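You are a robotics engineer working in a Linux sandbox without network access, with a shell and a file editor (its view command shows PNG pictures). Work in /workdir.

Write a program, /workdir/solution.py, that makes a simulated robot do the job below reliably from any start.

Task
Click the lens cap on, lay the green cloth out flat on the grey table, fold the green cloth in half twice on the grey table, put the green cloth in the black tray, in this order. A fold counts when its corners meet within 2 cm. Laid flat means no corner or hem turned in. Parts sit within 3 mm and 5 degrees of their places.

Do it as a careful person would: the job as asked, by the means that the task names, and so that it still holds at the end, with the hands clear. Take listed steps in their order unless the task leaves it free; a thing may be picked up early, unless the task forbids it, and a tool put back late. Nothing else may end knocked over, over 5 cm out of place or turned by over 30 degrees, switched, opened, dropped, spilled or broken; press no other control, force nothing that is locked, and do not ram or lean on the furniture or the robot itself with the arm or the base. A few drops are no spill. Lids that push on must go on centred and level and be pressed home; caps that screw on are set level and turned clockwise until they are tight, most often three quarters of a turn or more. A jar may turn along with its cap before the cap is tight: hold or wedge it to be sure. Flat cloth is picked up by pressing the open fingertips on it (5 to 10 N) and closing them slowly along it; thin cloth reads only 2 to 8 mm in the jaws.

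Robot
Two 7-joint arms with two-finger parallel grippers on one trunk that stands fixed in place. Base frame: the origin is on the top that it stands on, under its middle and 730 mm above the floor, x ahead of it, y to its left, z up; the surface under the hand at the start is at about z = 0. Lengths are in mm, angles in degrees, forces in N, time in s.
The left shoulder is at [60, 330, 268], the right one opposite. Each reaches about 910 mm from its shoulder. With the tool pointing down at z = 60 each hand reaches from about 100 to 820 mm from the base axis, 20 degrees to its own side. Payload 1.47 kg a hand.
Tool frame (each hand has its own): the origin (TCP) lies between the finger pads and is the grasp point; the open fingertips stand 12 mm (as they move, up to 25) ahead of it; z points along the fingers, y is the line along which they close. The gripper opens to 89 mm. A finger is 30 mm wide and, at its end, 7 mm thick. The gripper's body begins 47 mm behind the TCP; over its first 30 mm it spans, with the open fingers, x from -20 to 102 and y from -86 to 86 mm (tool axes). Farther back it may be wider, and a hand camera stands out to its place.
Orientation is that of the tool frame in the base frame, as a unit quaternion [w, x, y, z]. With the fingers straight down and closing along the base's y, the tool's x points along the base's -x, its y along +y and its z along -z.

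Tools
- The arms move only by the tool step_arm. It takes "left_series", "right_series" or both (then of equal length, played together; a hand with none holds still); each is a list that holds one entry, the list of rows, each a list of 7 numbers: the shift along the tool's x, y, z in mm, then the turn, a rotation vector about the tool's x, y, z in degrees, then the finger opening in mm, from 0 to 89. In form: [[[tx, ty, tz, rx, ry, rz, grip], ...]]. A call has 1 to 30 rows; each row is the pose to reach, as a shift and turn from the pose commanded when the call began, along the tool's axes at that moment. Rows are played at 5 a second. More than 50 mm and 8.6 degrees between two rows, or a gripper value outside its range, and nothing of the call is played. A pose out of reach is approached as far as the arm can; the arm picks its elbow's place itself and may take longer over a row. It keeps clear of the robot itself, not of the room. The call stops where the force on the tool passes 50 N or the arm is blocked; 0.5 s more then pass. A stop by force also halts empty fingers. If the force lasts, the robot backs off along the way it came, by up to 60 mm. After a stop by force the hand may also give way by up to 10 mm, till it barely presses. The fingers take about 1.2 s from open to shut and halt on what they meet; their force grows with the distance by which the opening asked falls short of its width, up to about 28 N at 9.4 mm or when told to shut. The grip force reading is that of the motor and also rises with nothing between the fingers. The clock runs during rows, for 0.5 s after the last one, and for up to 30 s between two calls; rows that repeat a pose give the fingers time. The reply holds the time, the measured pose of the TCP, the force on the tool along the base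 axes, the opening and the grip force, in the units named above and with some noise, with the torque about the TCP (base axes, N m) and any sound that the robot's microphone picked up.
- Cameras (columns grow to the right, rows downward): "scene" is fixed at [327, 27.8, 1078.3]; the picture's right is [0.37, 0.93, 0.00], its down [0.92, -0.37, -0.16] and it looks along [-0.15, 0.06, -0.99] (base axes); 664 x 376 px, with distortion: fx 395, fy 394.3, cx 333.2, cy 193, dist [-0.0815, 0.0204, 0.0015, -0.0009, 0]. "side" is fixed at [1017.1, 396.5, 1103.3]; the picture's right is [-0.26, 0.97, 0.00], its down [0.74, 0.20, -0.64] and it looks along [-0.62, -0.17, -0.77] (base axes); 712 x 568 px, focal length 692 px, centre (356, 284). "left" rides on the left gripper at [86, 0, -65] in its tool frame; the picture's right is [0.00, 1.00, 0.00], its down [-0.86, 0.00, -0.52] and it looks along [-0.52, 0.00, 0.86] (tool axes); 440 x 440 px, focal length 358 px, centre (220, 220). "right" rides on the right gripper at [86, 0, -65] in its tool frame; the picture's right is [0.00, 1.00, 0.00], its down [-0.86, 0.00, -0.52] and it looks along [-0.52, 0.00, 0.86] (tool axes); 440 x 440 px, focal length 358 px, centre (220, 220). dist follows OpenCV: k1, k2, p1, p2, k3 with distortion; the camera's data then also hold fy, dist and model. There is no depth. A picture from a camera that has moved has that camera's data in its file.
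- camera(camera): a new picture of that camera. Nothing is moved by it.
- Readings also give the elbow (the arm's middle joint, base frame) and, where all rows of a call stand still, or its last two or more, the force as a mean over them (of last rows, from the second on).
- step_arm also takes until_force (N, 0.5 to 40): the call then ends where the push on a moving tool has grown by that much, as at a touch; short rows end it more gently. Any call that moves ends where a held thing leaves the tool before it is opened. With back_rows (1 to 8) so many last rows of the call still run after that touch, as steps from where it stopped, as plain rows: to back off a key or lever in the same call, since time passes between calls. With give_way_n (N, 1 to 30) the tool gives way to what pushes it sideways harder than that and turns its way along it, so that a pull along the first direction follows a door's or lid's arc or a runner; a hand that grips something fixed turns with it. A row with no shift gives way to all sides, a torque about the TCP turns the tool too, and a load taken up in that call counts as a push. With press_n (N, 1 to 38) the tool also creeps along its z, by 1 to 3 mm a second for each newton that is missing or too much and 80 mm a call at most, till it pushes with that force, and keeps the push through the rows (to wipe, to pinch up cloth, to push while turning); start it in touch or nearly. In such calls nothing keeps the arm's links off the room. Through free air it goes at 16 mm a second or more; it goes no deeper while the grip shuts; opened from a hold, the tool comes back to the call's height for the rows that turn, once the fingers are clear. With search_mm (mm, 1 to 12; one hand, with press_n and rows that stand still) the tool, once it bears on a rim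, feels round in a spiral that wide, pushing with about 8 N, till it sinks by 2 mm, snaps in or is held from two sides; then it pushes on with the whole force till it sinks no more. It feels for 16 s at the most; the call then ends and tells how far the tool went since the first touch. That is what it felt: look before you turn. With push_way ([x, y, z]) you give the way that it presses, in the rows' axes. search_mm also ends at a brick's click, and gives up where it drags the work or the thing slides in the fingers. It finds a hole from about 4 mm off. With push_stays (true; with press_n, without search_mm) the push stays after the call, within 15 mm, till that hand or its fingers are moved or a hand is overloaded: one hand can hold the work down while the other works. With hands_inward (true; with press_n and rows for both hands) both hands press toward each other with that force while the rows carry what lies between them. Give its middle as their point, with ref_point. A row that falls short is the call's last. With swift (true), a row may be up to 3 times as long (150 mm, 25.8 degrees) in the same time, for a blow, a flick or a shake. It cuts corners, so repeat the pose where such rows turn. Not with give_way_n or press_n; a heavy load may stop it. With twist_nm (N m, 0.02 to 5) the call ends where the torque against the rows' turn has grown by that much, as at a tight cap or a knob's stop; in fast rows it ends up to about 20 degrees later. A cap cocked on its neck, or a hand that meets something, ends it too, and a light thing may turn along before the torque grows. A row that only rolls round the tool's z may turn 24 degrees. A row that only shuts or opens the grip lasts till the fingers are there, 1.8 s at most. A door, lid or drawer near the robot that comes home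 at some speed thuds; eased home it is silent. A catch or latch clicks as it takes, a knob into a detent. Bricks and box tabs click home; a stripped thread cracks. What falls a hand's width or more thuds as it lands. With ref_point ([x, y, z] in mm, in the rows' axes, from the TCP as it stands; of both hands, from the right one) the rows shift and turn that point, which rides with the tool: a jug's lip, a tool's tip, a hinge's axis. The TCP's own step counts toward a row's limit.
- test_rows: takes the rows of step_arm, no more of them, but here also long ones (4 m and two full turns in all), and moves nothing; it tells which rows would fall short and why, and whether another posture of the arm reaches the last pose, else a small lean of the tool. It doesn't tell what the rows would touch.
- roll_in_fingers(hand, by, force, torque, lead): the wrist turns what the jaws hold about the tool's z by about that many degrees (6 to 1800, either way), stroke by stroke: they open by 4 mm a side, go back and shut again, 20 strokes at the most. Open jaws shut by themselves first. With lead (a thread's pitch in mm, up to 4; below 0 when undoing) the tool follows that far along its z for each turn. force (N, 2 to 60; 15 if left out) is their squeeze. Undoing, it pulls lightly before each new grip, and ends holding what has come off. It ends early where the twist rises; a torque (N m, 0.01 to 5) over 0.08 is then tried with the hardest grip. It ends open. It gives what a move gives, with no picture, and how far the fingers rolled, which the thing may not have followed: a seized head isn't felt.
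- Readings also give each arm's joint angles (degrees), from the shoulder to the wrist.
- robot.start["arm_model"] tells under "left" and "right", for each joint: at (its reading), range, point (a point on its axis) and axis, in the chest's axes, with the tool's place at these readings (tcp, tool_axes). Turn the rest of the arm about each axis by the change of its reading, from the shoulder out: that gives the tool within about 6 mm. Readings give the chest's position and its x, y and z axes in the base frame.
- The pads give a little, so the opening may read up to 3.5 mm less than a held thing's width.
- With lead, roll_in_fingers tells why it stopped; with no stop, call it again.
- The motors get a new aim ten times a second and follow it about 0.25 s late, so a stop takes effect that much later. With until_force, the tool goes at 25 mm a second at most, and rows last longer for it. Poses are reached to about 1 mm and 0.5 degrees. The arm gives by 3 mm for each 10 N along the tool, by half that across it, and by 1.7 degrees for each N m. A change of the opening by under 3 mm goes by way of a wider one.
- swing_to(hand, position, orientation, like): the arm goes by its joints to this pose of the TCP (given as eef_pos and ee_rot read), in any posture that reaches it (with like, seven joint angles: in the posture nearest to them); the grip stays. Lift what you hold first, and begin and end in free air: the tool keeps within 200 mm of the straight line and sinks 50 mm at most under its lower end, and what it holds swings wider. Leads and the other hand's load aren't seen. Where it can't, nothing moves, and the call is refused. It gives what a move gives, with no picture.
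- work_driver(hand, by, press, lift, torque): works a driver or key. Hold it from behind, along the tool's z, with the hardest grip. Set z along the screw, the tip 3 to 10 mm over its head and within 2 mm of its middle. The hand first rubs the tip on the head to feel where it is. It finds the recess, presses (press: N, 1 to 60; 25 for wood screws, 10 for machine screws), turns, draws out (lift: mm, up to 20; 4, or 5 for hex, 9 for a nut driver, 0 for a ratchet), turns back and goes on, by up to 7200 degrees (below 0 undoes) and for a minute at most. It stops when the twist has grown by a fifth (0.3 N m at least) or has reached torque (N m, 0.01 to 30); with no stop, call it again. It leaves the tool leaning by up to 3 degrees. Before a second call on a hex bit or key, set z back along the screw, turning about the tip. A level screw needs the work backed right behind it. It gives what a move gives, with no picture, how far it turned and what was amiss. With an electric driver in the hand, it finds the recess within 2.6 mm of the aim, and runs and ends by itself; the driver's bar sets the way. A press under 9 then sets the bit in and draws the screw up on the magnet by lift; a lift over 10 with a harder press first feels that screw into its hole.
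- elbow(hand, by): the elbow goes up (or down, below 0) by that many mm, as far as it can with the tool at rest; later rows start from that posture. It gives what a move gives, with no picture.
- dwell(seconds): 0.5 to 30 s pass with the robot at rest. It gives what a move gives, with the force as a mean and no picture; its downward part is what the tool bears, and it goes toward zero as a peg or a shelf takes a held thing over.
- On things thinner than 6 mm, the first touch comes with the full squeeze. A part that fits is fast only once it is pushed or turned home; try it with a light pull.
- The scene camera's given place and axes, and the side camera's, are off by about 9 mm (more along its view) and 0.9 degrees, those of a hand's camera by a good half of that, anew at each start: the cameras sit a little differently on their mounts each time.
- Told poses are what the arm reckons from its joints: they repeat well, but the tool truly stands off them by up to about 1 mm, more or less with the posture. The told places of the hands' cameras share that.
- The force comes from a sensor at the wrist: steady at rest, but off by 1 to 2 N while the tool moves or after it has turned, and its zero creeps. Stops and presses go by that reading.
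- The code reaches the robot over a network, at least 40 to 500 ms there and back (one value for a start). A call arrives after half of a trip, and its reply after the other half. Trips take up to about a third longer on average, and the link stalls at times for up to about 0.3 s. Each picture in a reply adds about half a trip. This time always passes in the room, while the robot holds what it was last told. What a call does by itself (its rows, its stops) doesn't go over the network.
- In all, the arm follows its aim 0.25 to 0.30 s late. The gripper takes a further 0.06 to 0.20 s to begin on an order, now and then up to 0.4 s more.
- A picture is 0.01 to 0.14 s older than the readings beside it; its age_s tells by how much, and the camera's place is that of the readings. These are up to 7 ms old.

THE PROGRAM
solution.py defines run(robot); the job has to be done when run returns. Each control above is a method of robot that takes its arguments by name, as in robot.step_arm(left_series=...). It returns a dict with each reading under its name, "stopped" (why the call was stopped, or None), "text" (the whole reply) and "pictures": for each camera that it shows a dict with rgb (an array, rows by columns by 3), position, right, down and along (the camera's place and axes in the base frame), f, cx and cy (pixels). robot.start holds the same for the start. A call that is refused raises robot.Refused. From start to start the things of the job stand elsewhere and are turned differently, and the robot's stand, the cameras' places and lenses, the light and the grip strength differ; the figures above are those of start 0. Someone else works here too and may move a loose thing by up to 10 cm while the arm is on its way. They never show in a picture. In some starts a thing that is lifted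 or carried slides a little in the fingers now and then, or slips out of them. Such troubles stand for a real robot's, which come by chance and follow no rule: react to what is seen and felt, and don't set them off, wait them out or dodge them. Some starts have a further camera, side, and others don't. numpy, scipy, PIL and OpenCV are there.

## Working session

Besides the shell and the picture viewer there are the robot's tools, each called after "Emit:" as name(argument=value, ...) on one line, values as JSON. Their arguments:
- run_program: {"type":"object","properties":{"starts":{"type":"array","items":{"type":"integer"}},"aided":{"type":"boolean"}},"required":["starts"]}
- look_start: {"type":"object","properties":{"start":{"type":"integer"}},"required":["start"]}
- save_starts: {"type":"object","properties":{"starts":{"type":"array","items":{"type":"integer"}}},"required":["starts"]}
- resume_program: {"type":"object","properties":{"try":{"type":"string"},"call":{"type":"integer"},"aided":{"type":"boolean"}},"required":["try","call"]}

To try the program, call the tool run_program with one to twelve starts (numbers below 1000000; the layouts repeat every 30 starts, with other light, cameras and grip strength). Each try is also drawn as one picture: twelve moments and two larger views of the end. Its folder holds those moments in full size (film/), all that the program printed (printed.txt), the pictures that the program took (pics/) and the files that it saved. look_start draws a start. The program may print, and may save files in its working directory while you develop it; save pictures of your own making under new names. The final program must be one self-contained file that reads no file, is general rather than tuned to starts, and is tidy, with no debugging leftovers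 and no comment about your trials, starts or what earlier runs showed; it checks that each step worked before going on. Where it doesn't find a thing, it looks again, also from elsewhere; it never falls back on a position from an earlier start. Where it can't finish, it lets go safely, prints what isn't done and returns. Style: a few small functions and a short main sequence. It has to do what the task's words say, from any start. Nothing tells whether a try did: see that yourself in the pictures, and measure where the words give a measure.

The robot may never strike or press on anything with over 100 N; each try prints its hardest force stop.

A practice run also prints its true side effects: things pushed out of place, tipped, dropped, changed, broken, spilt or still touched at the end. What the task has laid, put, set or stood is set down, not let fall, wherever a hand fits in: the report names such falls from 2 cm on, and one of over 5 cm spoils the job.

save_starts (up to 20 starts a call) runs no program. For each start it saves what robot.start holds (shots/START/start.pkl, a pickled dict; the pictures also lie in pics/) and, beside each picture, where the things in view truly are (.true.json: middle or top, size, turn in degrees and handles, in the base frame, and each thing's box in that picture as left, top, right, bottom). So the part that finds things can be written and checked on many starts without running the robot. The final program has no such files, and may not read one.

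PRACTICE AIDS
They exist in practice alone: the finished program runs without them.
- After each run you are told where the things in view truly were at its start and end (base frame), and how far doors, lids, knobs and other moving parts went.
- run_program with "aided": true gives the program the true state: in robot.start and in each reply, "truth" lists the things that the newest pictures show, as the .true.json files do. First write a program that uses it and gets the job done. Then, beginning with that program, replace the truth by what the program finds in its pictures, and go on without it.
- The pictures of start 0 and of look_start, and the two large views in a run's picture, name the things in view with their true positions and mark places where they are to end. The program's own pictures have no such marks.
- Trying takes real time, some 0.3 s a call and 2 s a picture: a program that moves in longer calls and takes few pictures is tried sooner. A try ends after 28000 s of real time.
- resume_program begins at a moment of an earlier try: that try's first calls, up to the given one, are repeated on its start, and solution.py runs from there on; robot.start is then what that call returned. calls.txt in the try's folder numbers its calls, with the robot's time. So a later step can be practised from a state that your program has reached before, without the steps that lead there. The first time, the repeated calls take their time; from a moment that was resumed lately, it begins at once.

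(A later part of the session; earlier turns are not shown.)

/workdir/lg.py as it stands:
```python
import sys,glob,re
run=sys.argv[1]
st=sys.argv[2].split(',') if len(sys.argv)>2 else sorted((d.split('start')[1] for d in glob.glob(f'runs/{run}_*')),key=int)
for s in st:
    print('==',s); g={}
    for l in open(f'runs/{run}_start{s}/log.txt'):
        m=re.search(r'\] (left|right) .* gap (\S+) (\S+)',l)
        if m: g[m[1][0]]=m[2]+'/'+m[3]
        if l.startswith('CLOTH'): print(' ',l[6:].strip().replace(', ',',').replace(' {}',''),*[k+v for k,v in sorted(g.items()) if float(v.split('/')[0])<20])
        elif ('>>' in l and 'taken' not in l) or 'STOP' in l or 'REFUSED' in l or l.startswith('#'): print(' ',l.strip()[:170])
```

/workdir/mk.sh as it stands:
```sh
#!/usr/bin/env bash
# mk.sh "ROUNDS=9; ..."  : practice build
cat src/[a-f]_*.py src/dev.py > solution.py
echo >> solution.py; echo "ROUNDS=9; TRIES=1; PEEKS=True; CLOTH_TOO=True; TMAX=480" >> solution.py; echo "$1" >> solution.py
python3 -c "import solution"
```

```bash
cd /workdir && python3 lg.py 024 | grep -v -E "mount|table|# lens|^  # tray|: felt|every row|# span" | sed -E 's/\| \(\[\[.*(tips|corner).*//; s/^(.* (tips|corner) [^|]*)\|.*/\1/; s/(# capped [^{]*).*/\1/' | cut -c1-150
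```

```text
== 1
  # centre [ 0.7 -2.1 -6.9] None 1
  # centre [ 0.   0.3 -0.3] [ 0.3 -0.5  0. ] 1
  33  >> heard: snap
  # capped [371.30292613  86.42150973  51.81945294] [370.80546963  86.71187082  45.81945294] 
  54 t=85 corner sp 0.30 
  68 t=120 tips 0.00 225 sp 0.30 
  83 t=162 tips 1.70 286 sp 0.51 
  98 t=197 hem 2.43 298 sp 0.79 | ([[288,-234,1],[329,-39,2],[600,-33,2],[583,-271,7]],0.76,25.0)
  # gaps 1.5 2.5
  # rect [312, 314, 315, 316] 5 4
  121 t=245 flat sp 1.02 | ([[305,22,9],[274,-288,1],[583,-325,1],[613,-9,1]],0.99,10.0)
  # edge [-25.2  40.7] 5.1
  130 t=262 fold-edge sp 1.01 | ([[304,-28,10],[302,-332,-10],[608,-351,-9],[615,-35,1]],0.99,10.0) [305,307,311,316,432,444]
  # edge [-0.9  5.5] 0.8
  # gaps 3.6 2.1
  142 t=292 fold1 sp 0.52 | ([[315,-42,7],[316,-54,11],[610,-35,29],[627,-47,1]],0.51,29.0) [13,35,295,296,311,312]
  # rect [151, 167, 319, 320] 11 9
  # CHECK FAILS the first fold is not even
  # edge [-112.9  230.5] 87.2
  151 t=313 fold-edge sp 0.53 | ([[341,-334,6],[353,-333,11],[349,-40,27],[363,-24,1]],0.52,27.0) [13,34,293,295,309,311]
  # edge [-0.   3.4] 0.2
  # gaps 2.5 2.9
  163 t=338 fold2 sp 0.27 | ([[346,-43,15],[357,-36,9],[340,-35,15],[365,-23,1]],0.27,34.0) [10,14,17,18,31,31]
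  # rect [150, 162, 167, 170] 9 8
  # CHECK FAILS the second fold is not even
  # edge [-58.6 242.3] 87.0
  170 t=353 fold-edge sp 0.28 | ([[332,-338,7],[322,-324,4],[320,-342,2],[311,-313,1]],0.28,33.0) [14,16,17,18,30,33]
  # edge [-5.8 -0.1] 6.3
  177 t=365 fold-edge sp 0.28 | ([[333,-342,6],[324,-328,3],[320,-346,0],[311,-317,1]],0.27,33.0) [15,17,17,19,30,34]
  # edge [-4.  -1.4] 4.7
  184 t=375 fold-edge sp 0.28 | ([[335,-345,6],[325,-332,3],[322,-349,0],[312,-320,1]],0.28,33.0) [15,17,18,18,31,34]
  # edge [-2.1 -2.2] 2.4
  # gaps 3.6 2.5
  201 t=410 tray sp 0.27 | ([[227,-170,35],[87,-282,9],[81,-301,16],[202,-183,5]],0.25,52.0) [21,41,152,169,181,197]
  # rect [158, 161, 162, 164] 11 7
== 2
  # centre [-0.4 -2.2 -7.6] None 1
  # centre [ 0.2 -0.1 -0.9] [-0.4 -3.   0. ] 1
  # Trying again: the cap has shifted in the fingers
  # centre [-1.  -0.2 -6.5] None 3
  # centre [ 0.1  0.4 -2. ] [-0.8 -5.1  0. ] 3
  # Trying again: the cap has shifted in the fingers
  # centre [-0.8 -3.  -6.9] [ -1.8 -12.4   0. ] 1
  # centre [-0.2 -1.8 -0.1] [ -1.8 -12.5   0. ] 1
  # centre [-0.4 -1.6  0.2] [ -1.7 -12.5   0. ] 1
  # centre [-0.1 -1.5 -0.8] [ -1.8 -12.5   0. ] 1
  # centre [-0.3 -0.9  0.2] [ -1.7 -12.6   0. ] 1
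  # Trying again: the cap has shifted in the fingers
  108  >> stopped in row 8 (left hand): the held thing left the tool; the commanded pose is now the measured one
  # Trying again: the left hand is held up
  # centre [-0.5 -1.2 -6.7] None 0
  # centre [-0.7  0.  -1. ] [-0.1  0.   0. ] 0
  # centre [ 0.3 -0.1 -0.8] [-0.1  0.   0. ] 0
  133  >> heard: snap
  # capped [261.1095298   65.76540808  50.22011021] [261.12278744  66.11463042  44.22011021] 
  154 t=205 tips 0.00 243 sp 0.26 
  169 t=242 tips 1.54 273 sp 0.44 
  184 t=278 hem 3.03 312 sp 0.86 | ([[343,-282,1],[368,-43,2],[634,-49,3],[654,-261,8]],0.85,26.0)
  # gaps 6.0 2.4
  # rect [307, 312, 313, 313] 4 4
  207 t=327 flat sp 1.00 | ([[297,-7,13],[296,-311,1],[610,-315,1],[600,-2,8]],1.0,14.0)
  # edge [-3.2 34.7] -0.9
  216 t=343 fold-edge sp 0.99 | ([[305,-37,13],[298,-342,-2],[612,-349,-10],[611,-38,8]],0.97,14.0) [305,306,312,314,436,438]
  # edge [-0.1  6.8] 0.2
  225 t=360 fold-edge sp 0.95 | ([[306,-43,13],[299,-347,-5],[612,-344,-23],[612,-45,8]],0.96,14.0) [301,305,306,314,431,435]
  # edge [-0.4 11.5] 0.6
  234 t=376 fold-edge sp 0.90 | ([[305,-56,13],[301,-344,-24],[614,-339,-35],[612,-54,8]],0.92,14.0) [288,290,307,313,422,426]
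  # edge [ 1.  16.6] 0.1
  243 t=392 fold-edge sp 0.85 | ([[303,-72,13],[302,-333,-44],[612,-329,-51],[610,-71,8]],0.85,14.0) [265,267,307,310,407,408]
== 3
  30  >> stopped in row 11 (left hand): the held thing left the tool; the commanded pose is now the measured one
  # Trying again: the left hand is held up
  # centre [-3.5 -2.9 -5.9] [-3.2 -1.8  0. ] 0
  # centre [-0.4  0.5 -1. ] [-3.3 -1.7  0. ] 0
  # Trying again: the cap has shifted in the fingers
  # centre [-3.  -1.7 -7.3] [-3.3 -1.9  0. ] 0
  # centre [-0.6 -1.1 -1.1] [-3.2 -2.   0. ] 0
  # centre [-0.7  0.3  0.3] [-3.3 -1.9  0. ] 0
  # Trying again: the cap has shifted in the fingers
  # centre [-3.8 -3.  -5.2] [-3.8 -2.   0. ] 0
  # centre [-0.7 -0.2 -0.3] [-3.8 -2.   0. ] 0
  # centre [-0.9 -0.3 -0.3] [-3.8 -2.   0. ] 0
  # Trying again: the cap has shifted in the fingers
  # centre [-3.9 -3.4 -5.8] [-3.6 -2.   0. ] 0
  # centre [-0.9  0.3 -0.8] [-3.6 -2.1  0. ] 0
  # centre [-0.6  0.6  0.2] [-3.6 -2.1  0. ] 0
  # Trying again: the cap has shifted in the fingers
  # centre [-4.2 -3.5 -6.9] [ -5.7 -10.    0. ] 3
  # centre [-1.4 -0.1 -0.9] [ -5.9 -10.    0. ] 3
  # centre [-1.5 -0.2 -0.7] [ -5.9 -10.    0. ] 3
  # centre [-1.6 -0.  -0.5] [ -6.  -10.1   0. ] 3
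  # centre [-1.9  0.  -0.2] [ -6.  -10.2   0. ] 3
  # centre [-2.1 -0.1  0. ] [ -6.  -10.1   0. ] 3
  # Trying again: the cap won't line up with the lens
  # centre [-2.8 -4.7 -7.6] [ -5.1 -10.    0. ] 4
  # centre [-0.6  1.  -1. ] [-5.2 -9.9  0. ] 4
  # centre [-0.5  1.  -0.8] [-5.2 -9.7  0. ] 4
  # centre [-1.3  0.2  0.2] [ -5.2 -10.    0. ] 4
  # centre [-1.3 -0.1  0.3] [-5.2 -9.9  0. ] 4
  # Trying again: the cap has shifted in the fingers
  # centre [-3.4 -2.7 -5.2] [-3.8 -2.   0. ] 1
  # centre [-0.3  0.2 -0.4] [-3.8 -2.   0. ] 1
  # Gave up, as the cap has shifted in the fingers. Not done: click the cap on; spread the cloth, fold it and put it in the tray; slide the tray back.
== 4
  # centre [-0.1  1.6 -6.8] [0.2 0.1 0. ] 0
  # centre [ 0.3  0.2 -1.6] [ 1.  -0.2  0. ] 0
  33  >> heard: snap
  # capped [478.082009   135.96838922  53.9481167 ] [477.753788   135.97172618  47.9481167 ] 
  54 t=78 tips 0.00 267 sp 0.21 
  69 t=113 tips 1.26 231 sp 0.54 
  84 t=149 tips 1.16 252 sp 0.62 
  # rect [308, 314, 315, 315] 10 8
  101 t=187 iron sp 1.01 | ([[298,-27,1],[588,-48,12],[595,-348,-6],[284,-336,1]],0.98,13.0)
  # rect [309, 312, 315, 317] 7 6
  117 t=214 flat sp 1.01 | ([[298,-27,1],[604,-38,13],[598,-349,-9],[284,-336,1]],0.98,13.0)
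  # edge [-13.4   5.1] 1.5
  126 t=232 fold-edge sp 0.99 | ([[302,-36,1],[605,-40,14],[610,-349,-12],[297,-344,-6]],0.98,14.0) [303,308,310,313,433,439]
  # edge [-1.1  3.9] -0.4
  # gaps 4.5 1.5
  138 t=258 fold1 sp 0.51 | ([[312,-36,1],[618,-58,11],[605,-45,21],[298,-49,3]],0.51,21.0) [19,21,294,307,308,320]
  # rect [156, 157, 316, 321] 17 14
  # CHECK FAILS the first fold is not even
  # edge [-122.6  232.6] 90.1
  147 t=278 fold-edge sp 0.51 | ([[337,-334,1],[361,-30,11],[349,-42,20],[352,-348,0]],0.51,21.0) [19,21,293,305,307,318]
  # edge [-1.7  2.8] 0.4
  # gaps 3.2 3.5
  159 t=303 fold2 sp 0.27 | ([[347,-46,17],[371,-21,9],[349,-34,9],[363,-24,10]],0.26,22.0) [9,15,17,26,28,36]
  # rect [155, 159, 164, 166] 17 13
  # CHECK FAILS the second fold is not even
  # edge [-56.5 246.4] 93.6
  164  >> stopped in row 3 (left hand): the held thing left the tool; the commanded pose is now the measured one
  166 t=317 fold-edge sp 0.27 | ([[342,-350,10],[316,-326,8],[331,-351,6],[320,-334,8]],0.26,21.0) [9,12,20,27,29,35]
  # edge [-0.9 -1.2] 1.7
  # gaps 4.0 2.0
  183 t=348 tray sp 0.27 | ([[240,-190,13],[240,-240,6],[86,-300,11],[76,-285,9]],0.25,49.0) [18,50,165,170,189,190]
  # rect [155, 162, 164, 167] 11 10
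== 5
  # centre [-0.2 -3.2 -7. ] None 0
  # centre [-0.7 -0.2 -0.7] [-0. -0.  0.] 0
  # centre [0.2 0.7 0.2] [ 0.  -0.1  0. ] 0
  36  >> heard: snap
  # capped [263.38558771 -20.62597867  48.60006386] [263.54926827 -20.93855107  42.60006386] 
  56 t=86 tips 0.00 260 sp 0.28 
  71 t=123 tips 1.69 273 sp 0.59 
  86 t=158 hem 2.76 313 sp 0.82 | ([[352,-52,7],[609,-43,2],[645,-272,1],[329,-241,1]],0.8,24.0)
  # gaps 2.2 1.4
  97  >> stopped in row 13 (right hand): the held thing left the tool; the commanded pose is now the measured one
  # Trying again: the cloth is not in the fingers
  107 t=211 tips 0.00 429 sp 0.39 
  122 t=248 hem 2.17 300 sp 0.61 | ([[266,-158,3],[501,-351,-7],[697,-111,-13],[502,-262,1]],0.62,21.0)
  # gaps 2.2 3.2
  132  >> stopped in row 3 (left hand): the held thing left the tool; the commanded pose is now the measured one
  # Trying again: the cloth is not in the fingers
  139 t=284 corner sp 0.51 
  # Trying again: the cloth is not in the fingers
  151 t=307 tips 1.50 292 sp 0.52 
  166 t=344 hem 2.35 311 sp 0.71 | ([[375,-17,3],[648,-78,2],[675,-220,4],[363,-230,1]],0.7,24.0)
  # gaps 2.5 2.5
  # rect [306, 308, 314, 314] 20 14
  189 t=393 iron sp 0.99 | ([[320,-312,1],[636,-315,1],[634,-11,15],[344,-25,18]],0.97,18.0)
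  195  >> the left upper arm leant on something, up to 41 N
  196  >> the left upper arm leant on something, up to 41 N
  # rect [309, 311, 312, 314] 8 6
  200 t=411 flat sp 1.00 | ([[308,-298,1],[624,-303,1],[626,5,15],[324,4,20]],0.99,20.0)
  # edge [-14.7  47. ] 1.6
  209 t=429 fold-edge sp 0.99 | ([[322,-346,-9],[638,-344,-3],[631,-37,15],[330,-46,19]],0.97,19.0) [301,301,308,316,429,438]
  # edge [-0.7  5.6] 0.1
  218 t=446 fold-edge sp 0.95 | ([[322,-342,-21],[638,-346,-8],[631,-42,15],[330,-52,19]],0.94,19.0) [293,301,305,316,427,432]
  # edge [-0.7 11.3] -0.0
  227 t=464 fold-edge sp 0.90 | ([[324,-334,-32],[639,-344,-23],[630,-52,15],[330,-62,19]],0.91,19.0) [277,295,300,315,419,420]
  # edge [-0.4 15.6] -0.1
  236 t=481 fold-edge sp 0.85 | ([[325,-322,-43],[637,-337,-41],[631,-66,15],[330,-76,19]],0.86,19.0) [254,277,301,312,403,407]
== 6
  # Trying again: the cap is not in the fingers
  # centre [-1.  -0.6 -7.1] [-0.7 -1.4  0. ] 1
  # centre [-0.2 -0.1 -1.9] [-0.9 -2.2  0. ] 1
  50  >> heard: snap
  # capped [242.91826951  81.20509347  52.55588441] [242.94782583  81.43716289  46.55588441] 
  71 t=96 corner sp 0.22 
  85 t=134 tips 0.00 389 sp 0.34 
  # Trying again: the cloth is not in the fingers
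  98 t=156 tips 0.00 375 sp 0.34 
  113 t=188 tips 1.60 270 sp 0.49 
  128 t=222 tips 1.44 289 sp 0.53 
  143 t=252 hem 2.92 312 sp 0.79 | ([[606,-69,14],[619,-250,1],[305,-255,2],[323,-63,3]],0.76,29.0)
  # gaps 1.7 2.1
  # rect [311, 313, 314, 319] 3 5
  166 t=299 flat sp 1.02 | ([[605,-327,10],[617,-13,2],[307,-1,6],[296,-318,1]],0.99,10.0)
  # edge [-8.3 23.8] 2.1
  175 t=315 fold-edge sp 1.02 | ([[612,-346,8],[617,-30,3],[304,-28,7],[305,-346,0]],1.0,8.0) [307,313,316,318,443,444]
  # edge [-0.7  1.3] 0.5
  # gaps 1.7 1.7
  182  >> stopped in row 3 (left hand): the arm was blocked (arm near the other arm); the commanded pose is now the measured one
  187 t=341 fold1 sp 0.52 | ([[617,-52,3],[619,-35,1],[305,-30,7],[305,-48,5]],0.51,15.0) [17,18,312,313,314,314]
  # rect [158, 160, 314, 318] 2 5
  # edge [-120.3  237.3] 90.9
  196 t=361 fold-edge sp 0.53 | ([[360,-37,3],[342,-35,1],[340,-349,-1],[359,-348,-2]],0.51,15.0) [18,19,311,313,313,314]
  # edge [-0.4  0.5] 0.6
  # gaps 3.6 2.3
  208 t=385 fold2 sp 0.27 | ([[368,-40,3],[351,-38,1],[341,-47,1],[360,-42,6]],0.27,26.0) [9,11,13,17,20,28]
  # rect [157, 158, 166, 172] 8 6
  # CHECK FAILS the second fold is not even
  # edge [-58.7 232.4] 89.7
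  213  >> stopped in row 3 (left hand): the held thing left the tool; the commanded pose is now the measured one
  215 t=398 fold-edge sp 0.28 | ([[323,-320,3],[320,-338,0],[329,-349,-2],[325,-330,6]],0.27,24.0) [11,11,14,18,21,30]
  # edge [-5.7 -3.2] 5.8
  222 t=409 fold-edge sp 0.28 | ([[325,-323,3],[322,-341,-1],[332,-351,-3],[327,-332,6]],0.28,24.0) [10,12,14,19,22,29]
  # edge [-2.1 -1.9] 2.5
  # gaps 5.2 3.6
  239 t=441 tray sp 0.28 | ([[78,-286,8],[76,-312,5],[86,-308,7],[79,-293,12]],0.27,30.0) [8,11,17,20,23,26]
  # rect [158, 164, 166, 168] 7 6
  # CHECK FAILS the cloth doesn't lie neatly in the tray
== 7
  # Trying again: the cap has been moved
  # Trying again: the cap has been moved
  # Trying again: the cap has been moved
  # Trying again: the cap has been moved
  # Trying again: the cap has been moved
  # Trying again: the cap has been moved
  # Trying again: the cap has been moved
  # Gave up, as the cap has been moved. Not done: click the cap on; spread the cloth, fold it and put it in the tray; slide the tray back.
== 15
  # centre [-2.1 -1.8 -6.6] None 0
  # centre [-0.3  0.4 -0.6] [-0.4 -0.1  0. ] 0
  35  >> heard: snap
  # capped [173.80821843 101.11124174  50.53397654] [174.16001851 101.2930778   44.53397654] 
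  56 t=84 tips 0.81 222 sp 0.20 
  71 t=120 tips 1.61 285 sp 0.53 
  86 t=153 tips 1.45 236 sp 0.65 
  101 t=187 tips 1.84 272 sp 0.70 
  116 t=220 tips 3.06 308 sp 0.86 
  # rect [300, 312, 313, 316] 4 5
  133 t=257 flat sp 0.99 | ([[631,-327,7],[610,-17,1],[310,-22,1],[317,-337,2]],0.98,12.0)
  # edge [15.5 16. ] -2.2
  142 t=274 fold-edge sp 0.99 | ([[614,-349,-2],[612,-36,2],[309,-30,1],[301,-345,-1]],0.97,11.0) [303,313,313,315,438,441]
  # edge [-0.6  3.1] 0.7
  # gaps 1.5 1.5
  149  >> stopped in row 8 (left hand): the arm was blocked (arm near the other arm); the commanded pose is now the measured one
  154 t=300 fold1 sp 0.52 | ([[619,-45,7],[614,-30,2],[310,-25,1],[308,-48,5]],0.53,15.0) [17,23,304,307,310,311]
  # rect [160, 161, 311, 321] 8 8
  # edge [-117.1  238.3] 90.1
  163 t=320 fold-edge sp 0.53 | ([[359,-37,1],[343,-40,2],[339,-346,-5],[360,-346,0]],0.5,14.0) [16,22,306,306,309,310]
  # edge [1.  1.2] 0.4
  # gaps 2.4 2.4
  175 t=344 fold2 sp 0.28 | ([[353,-36,2],[337,-39,2],[341,-44,11],[368,-34,5]],0.27,20.0) [11,15,16,17,29,32]
  # rect [156, 161, 165, 174] 12 9
  # CHECK FAILS the second fold is not even
  # edge [-63.7 235.7] 89.1
  180  >> stopped in row 3 (left hand): the held thing left the tool; the commanded pose is now the measured one
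  182 t=358 fold-edge sp 0.27 | ([[317,-329,2],[318,-345,0],[325,-344,7],[317,-315,4]],0.28,22.0) [10,14,16,18,30,30]
  # edge [-8.5 -2.4] 6.1
  189 t=369 fold-edge sp 0.27 | ([[321,-331,2],[322,-348,0],[330,-346,6],[321,-317,4]],0.27,22.0) [10,14,17,18,30,31]
  # edge [-4.1 -2.4] 4.0
  196 t=379 fold-edge sp 0.27 | ([[321,-332,2],[323,-349,0],[330,-347,5],[321,-318,4]],0.28,22.0) [9,14,17,18,30,31]
  # edge [-3.7 -1.8] 2.8
  # gaps 5.9 3.3
  213 t=410 tray sp 0.29 | ([[81,-296,7],[91,-325,5],[90,-309,13],[79,-280,8]],0.29,19.0) [16,17,18,31,31,47]
  # rect [163, 163, 164, 191] 12 10
  # CHECK FAILS the cloth doesn't lie neatly in the tray
== 16
  # centre [-0.4 -2.5 -6.7] [0.  0.1 0. ] 0
  # centre [-0.3 -1.  -1.2] [ 0.  -0.6  0. ] 0
  # centre [ 0.2  0.7 -0.5] [-0. -0.  0.] 0
  35  >> heard: snap
  # capped [265.51628918  77.70523975  49.73375692] [265.61130159  78.22798367  43.73375692] 
  56 t=88 tips 0.00 285 sp 0.26 
  # Trying again: the cloth is not in the fingers
  69 t=112 tips 0.77 218 sp 0.26 
  93 t=163 tips 1.39 270 sp 0.53 
  108 t=199 hem 3.11 311 sp 0.86 | ([[309,-272,1],[349,-37,35],[624,-52,3],[623,-278,3]],0.84,37.0)
  # gaps 2.8 2.4
  # rect [308, 312, 314, 314] 8 7
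  131 t=254 flat sp 1.00 | ([[301,-1,9],[312,-313,1],[626,-303,1],[600,-8,27]],0.97,27.0)
  # edge [15.2 40.7] -3.5
  140 t=272 fold-edge sp 0.97 | ([[301,-33,9],[294,-345,-3],[605,-346,-20],[602,-60,27]],0.97,27.0) [290,303,311,312,421,437]
  # edge [-2.9  9.6] 0.2
  149 t=289 fold-edge sp 0.92 | ([[304,-41,9],[296,-347,-16],[610,-345,-28],[605,-67,27]],0.93,27.0) [283,303,307,314,419,433]
  # edge [-0.  17.6] 0.3
  158 t=307 fold-edge sp 0.87 | ([[305,-57,9],[299,-330,-39],[608,-332,-47],[605,-85,27]],0.86,27.0) [258,277,302,309,398,413]
  # edge [ 0.2 15.6] 0.5
  167 t=325 fold-edge sp 0.82 | ([[305,-72,9],[301,-325,-51],[605,-322,-62],[605,-100,27]],0.83,27.0) [239,260,302,304,386,397]
== 19
  # centre [ 0.3 -3.  -7.4] None 0
  # centre [ 0.8 -0.6 -0.4] [ 0.1 -0.4  0. ] 0
  # centre [ 0.   0.2 -0.6] [ 0.2 -0.5  0. ] 0
  35  >> heard: snap
  # capped [339.54402882  62.38993157  48.56341284] [339.22743869  62.76614063  42.56341284] 
  56 t=86 tips 1.32 227 sp 0.26 
  71 t=122 corner sp 0.27 
  85 t=154 tips 0.96 314 sp 0.44 
  100 t=189 tips 2.02 299 sp 0.63 
  115 t=226 hem 3.03 309 sp 0.84 | ([[322,-47,5],[330,-283,4],[642,-259,2],[603,-45,3]],0.82,20.0)
  # gaps 2.0 1.5
  # rect [311, 311, 312, 316] 4 5
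  138 t=278 flat sp 1.01 | ([[294,-320,1],[308,-3,1],[618,-13,8],[605,-326,9]],0.99,10.0)
  # edge [-10.1  23.5] 2.7
  147 t=296 fold-edge sp 1.01 | ([[304,-345,-8],[302,-32,1],[614,-28,8],[614,-340,12]],1.0,12.0) [311,312,312,313,439,444]
  # edge [-0.7  4.8] 0.2
  156 t=312 fold-edge sp 1.00 | ([[305,-346,-13],[303,-35,1],[616,-32,8],[615,-345,11]],0.99,11.0) [311,311,313,313,440,442]
  # edge [0.8 5. ] 0.1
  165 t=329 fold-edge sp 0.96 | ([[305,-339,-23],[304,-40,1],[617,-37,8],[617,-351,-1]],0.97,8.0) [300,313,313,314,435,441]
  # edge [ 1.1 13.1] 0.3
  174 t=348 fold-edge sp 0.90 | ([[305,-330,-38],[302,-53,1],[614,-48,8],[615,-348,-24]],0.92,8.0) [280,302,311,312,421,431]
== 24
  # centre [-1.5 -2.3 -5.7] None 0
  # centre [-0.2  0.5 -0.9] [-0.1 -0.3  0. ] 0
  33  >> heard: snap
  # capped [284.90932935  10.23168656  50.22609723] [284.8708193   10.75274149  44.22609723] 
  54 t=77 corner sp 0.23 
  68 t=109 tips 0.89 283 sp 0.32 
  # Trying again: the cloth is not in the fingers
  81 t=130 tips 0.00 298 sp 0.31 
  96 t=163 tips 1.17 252 sp 0.46 
  111 t=200 tips 1.50 263 sp 0.70 
  126 t=233 tips 2.87 310 sp 0.83 
  # rect [289, 303, 310, 314] 15 11
  143 t=268 iron sp 0.95 | ([[356,-42,5],[366,-349,-16],[676,-342,-15],[658,-36,1]],0.95,11.0)
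  154 t=286 comb 2.69 299 sp 0.95 | ([[357,-43,5],[368,-349,-17],[678,-342,-17],[658,-36,1]],0.95,10.0)
  # rect [307, 314, 315, 316] 5 4
  166 t=309 flat sp 1.01 | ([[339,-5,4],[350,-319,2],[663,-313,1],[646,0,1]],0.98,9.0)
  # edge [12.7 29.6] -2.2
  175 t=327 fold-edge sp 1.00 | ([[343,-26,5],[339,-342,0],[651,-344,-8],[648,-34,1]],0.98,9.0) [305,310,312,316,436,443]
  # edge [-0.5  3.7] 0.7
  184 t=344 fold-edge sp 0.99 | ([[341,-31,5],[340,-346,-3],[653,-344,-11],[647,-36,1]],0.97,9.0) [306,308,313,315,436,442]
  # edge [0.4 2.3] 0.3
  # gaps 8.0 2.0
  196 t=368 fold1 sp 0.51 | ([[342,-35,5],[345,-47,9],[654,-47,6],[649,-42,1]],0.51,15.0) [9,13,304,307,309,312]
  # rect [155, 157, 310, 317] 5 4
  # edge [-81.1 233.5] 91.5
  205 t=389 fold-edge sp 0.51 | ([[342,-346,-7],[352,-344,4],[348,-35,5],[343,-40,1]],0.5,14.0) [8,15,304,306,309,311]
  # edge [-1.5  0.7] 0.4
  # gaps 3.6 5.6
  217 t=413 fold2 sp 0.27 | ([[344,-48,6],[359,-35,6],[361,-36,4],[356,-40,1]],0.26,23.0) [3,7,8,15,20,21]
  # rect [159, 162, 162, 169] 13 11
  # CHECK FAILS the second fold is not even
  # edge [-56.1 233.3] 89.7
  224 t=426 fold-edge sp 0.28 | ([[334,-349,2],[321,-332,6],[322,-329,4],[325,-334,1]],0.27,23.0) [4,7,7,18,22,23]
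  # edge [-4.6 -4.7] 4.2
  231 t=437 fold-edge sp 0.28 | ([[337,-348,3],[322,-332,6],[323,-329,4],[327,-334,1]],0.27,23.0) [4,7,7,17,22,24]
  # edge [-2.5 -1.9] 2.7
  # gaps 4.4 3.2
  248 t=467 tray sp 0.28 | ([[91,-309,19],[79,-291,15],[81,-290,10],[83,-289,8]],0.25,30.0) [3,5,8,22,23,24]
  # rect [159, 166, 168, 169] 11 9
  # CHECK FAILS the cloth doesn't lie neatly in the tray
== 25
  # centre [ 2.7  2.2 -5.7] [ 0.1 -0.3  0. ] 1
  # centre [-0.1  0.4 -1.1] [ 0.  -0.2  0. ] 0
  33  >> heard: snap
  # capped [237.51500467  25.10928806  54.26076019] [237.57319655  25.24950318  48.26076019] 
  54 t=91 corner sp 0.28 
  68 t=128 tips 1.16 254 sp 0.34 
  83 t=166 hem 2.48 313 sp 0.63 | ([[276,-115,1],[378,-71,2],[596,-54,11],[573,-215,3]],0.6,39.0)
  # gaps 2.1 2.9
  # rect [311, 313, 315, 317] 9 7
  106 t=222 iron sp 1.02 | ([[311,11,7],[298,-301,1],[601,-324,6],[619,-12,1]],0.98,10.0)
  # rect [311, 314, 315, 317] 4 5
  117 t=240 flat sp 1.02 | ([[309,11,7],[292,-303,1],[601,-324,6],[619,-12,1]],0.98,10.0)
  # edge [-16.6  33.8] 4.2
  126 t=258 fold-edge sp 1.02 | ([[303,-30,7],[307,-345,-3],[617,-346,7],[616,-33,1]],0.98,11.0) [310,313,313,315,439,445]
  # edge [-0.3  4.2] 0.4
  # gaps 2.1 2.1
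  133  >> stopped in row 3 (left hand): the arm was blocked (arm near the other arm); the commanded pose is now the measured one
  134  >> stopped in row 2 (left hand): the arm was blocked (arm near the other arm); the commanded pose is now the measured one
  138 t=285 fold1 sp 0.53 | ([[308,-28,7],[307,-51,9],[617,-51,6],[619,-35,1]],0.51,15.0) [17,23,310,310,311,313]
  # rect [158, 167, 313, 321] 4 3
  # CHECK FAILS the first fold is not even
  # edge [-119.9  239.1] 90.8
  147 t=307 fold-edge sp 0.54 | ([[339,-347,4],[363,-346,11],[358,-37,6],[342,-35,1]],0.51,15.0) [17,25,309,311,312,312]
  # edge [-0.2  0.5] 0.1
  # gaps 2.3 1.6
  159 t=333 fold2 sp 0.29 | ([[341,-55,3],[478,-150,5],[354,-34,6],[336,-36,1]],0.29,19.0) [19,20,25,167,170,182]
  # rect [164, 168, 171, 172] 7 7
  # CHECK FAILS the second fold is not even
  # edge [-60.4 234.5] 85.5
  166 t=349 fold-edge sp 0.29 | ([[343,-347,-3],[450,-221,6],[320,-330,6],[320,-347,-5]],0.28,18.0) [20,23,30,166,170,181]
  # edge [-2.5  1.3] 2.0
  # gaps 5.7 2.3
  183 t=386 tray sp 0.31 | ([[168,-211,7],[201,-205,7],[72,-298,10],[76,-330,5]],0.3,45.0) [33,34,130,150,159,177]
  # rect [160, 163, 190, 195] 17 11
  # CHECK FAILS the cloth doesn't lie neatly in the tray
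```

```bash
cd /workdir && ls && wc -l src/* dev.py && cat mk.sh && cat src/a_rig.py
```

```text
dv.py
ed.py
ex
kin.py
lf.sh
lg.py
mc.py
md.py
md0.py
mg.py
mk.sh
mont.py
mp.py
mt.py
old
pics
pk.py
rs.sh
runs
shots
solution.py
src
st.py
start0
t1.py
t2.py
t3.py
t4.py
t5.py
t6.py
t7.py
t8.py
tl.py
v
  209 src/a_rig.py
  227 src/b_see.py
  140 src/c_room.py
  143 src/d_cap.py
   66 src/dev.py
  365 src/e_cloth.py
   40 src/f_main.py
 1190 totalwc: dev.py: No such file or directory
```

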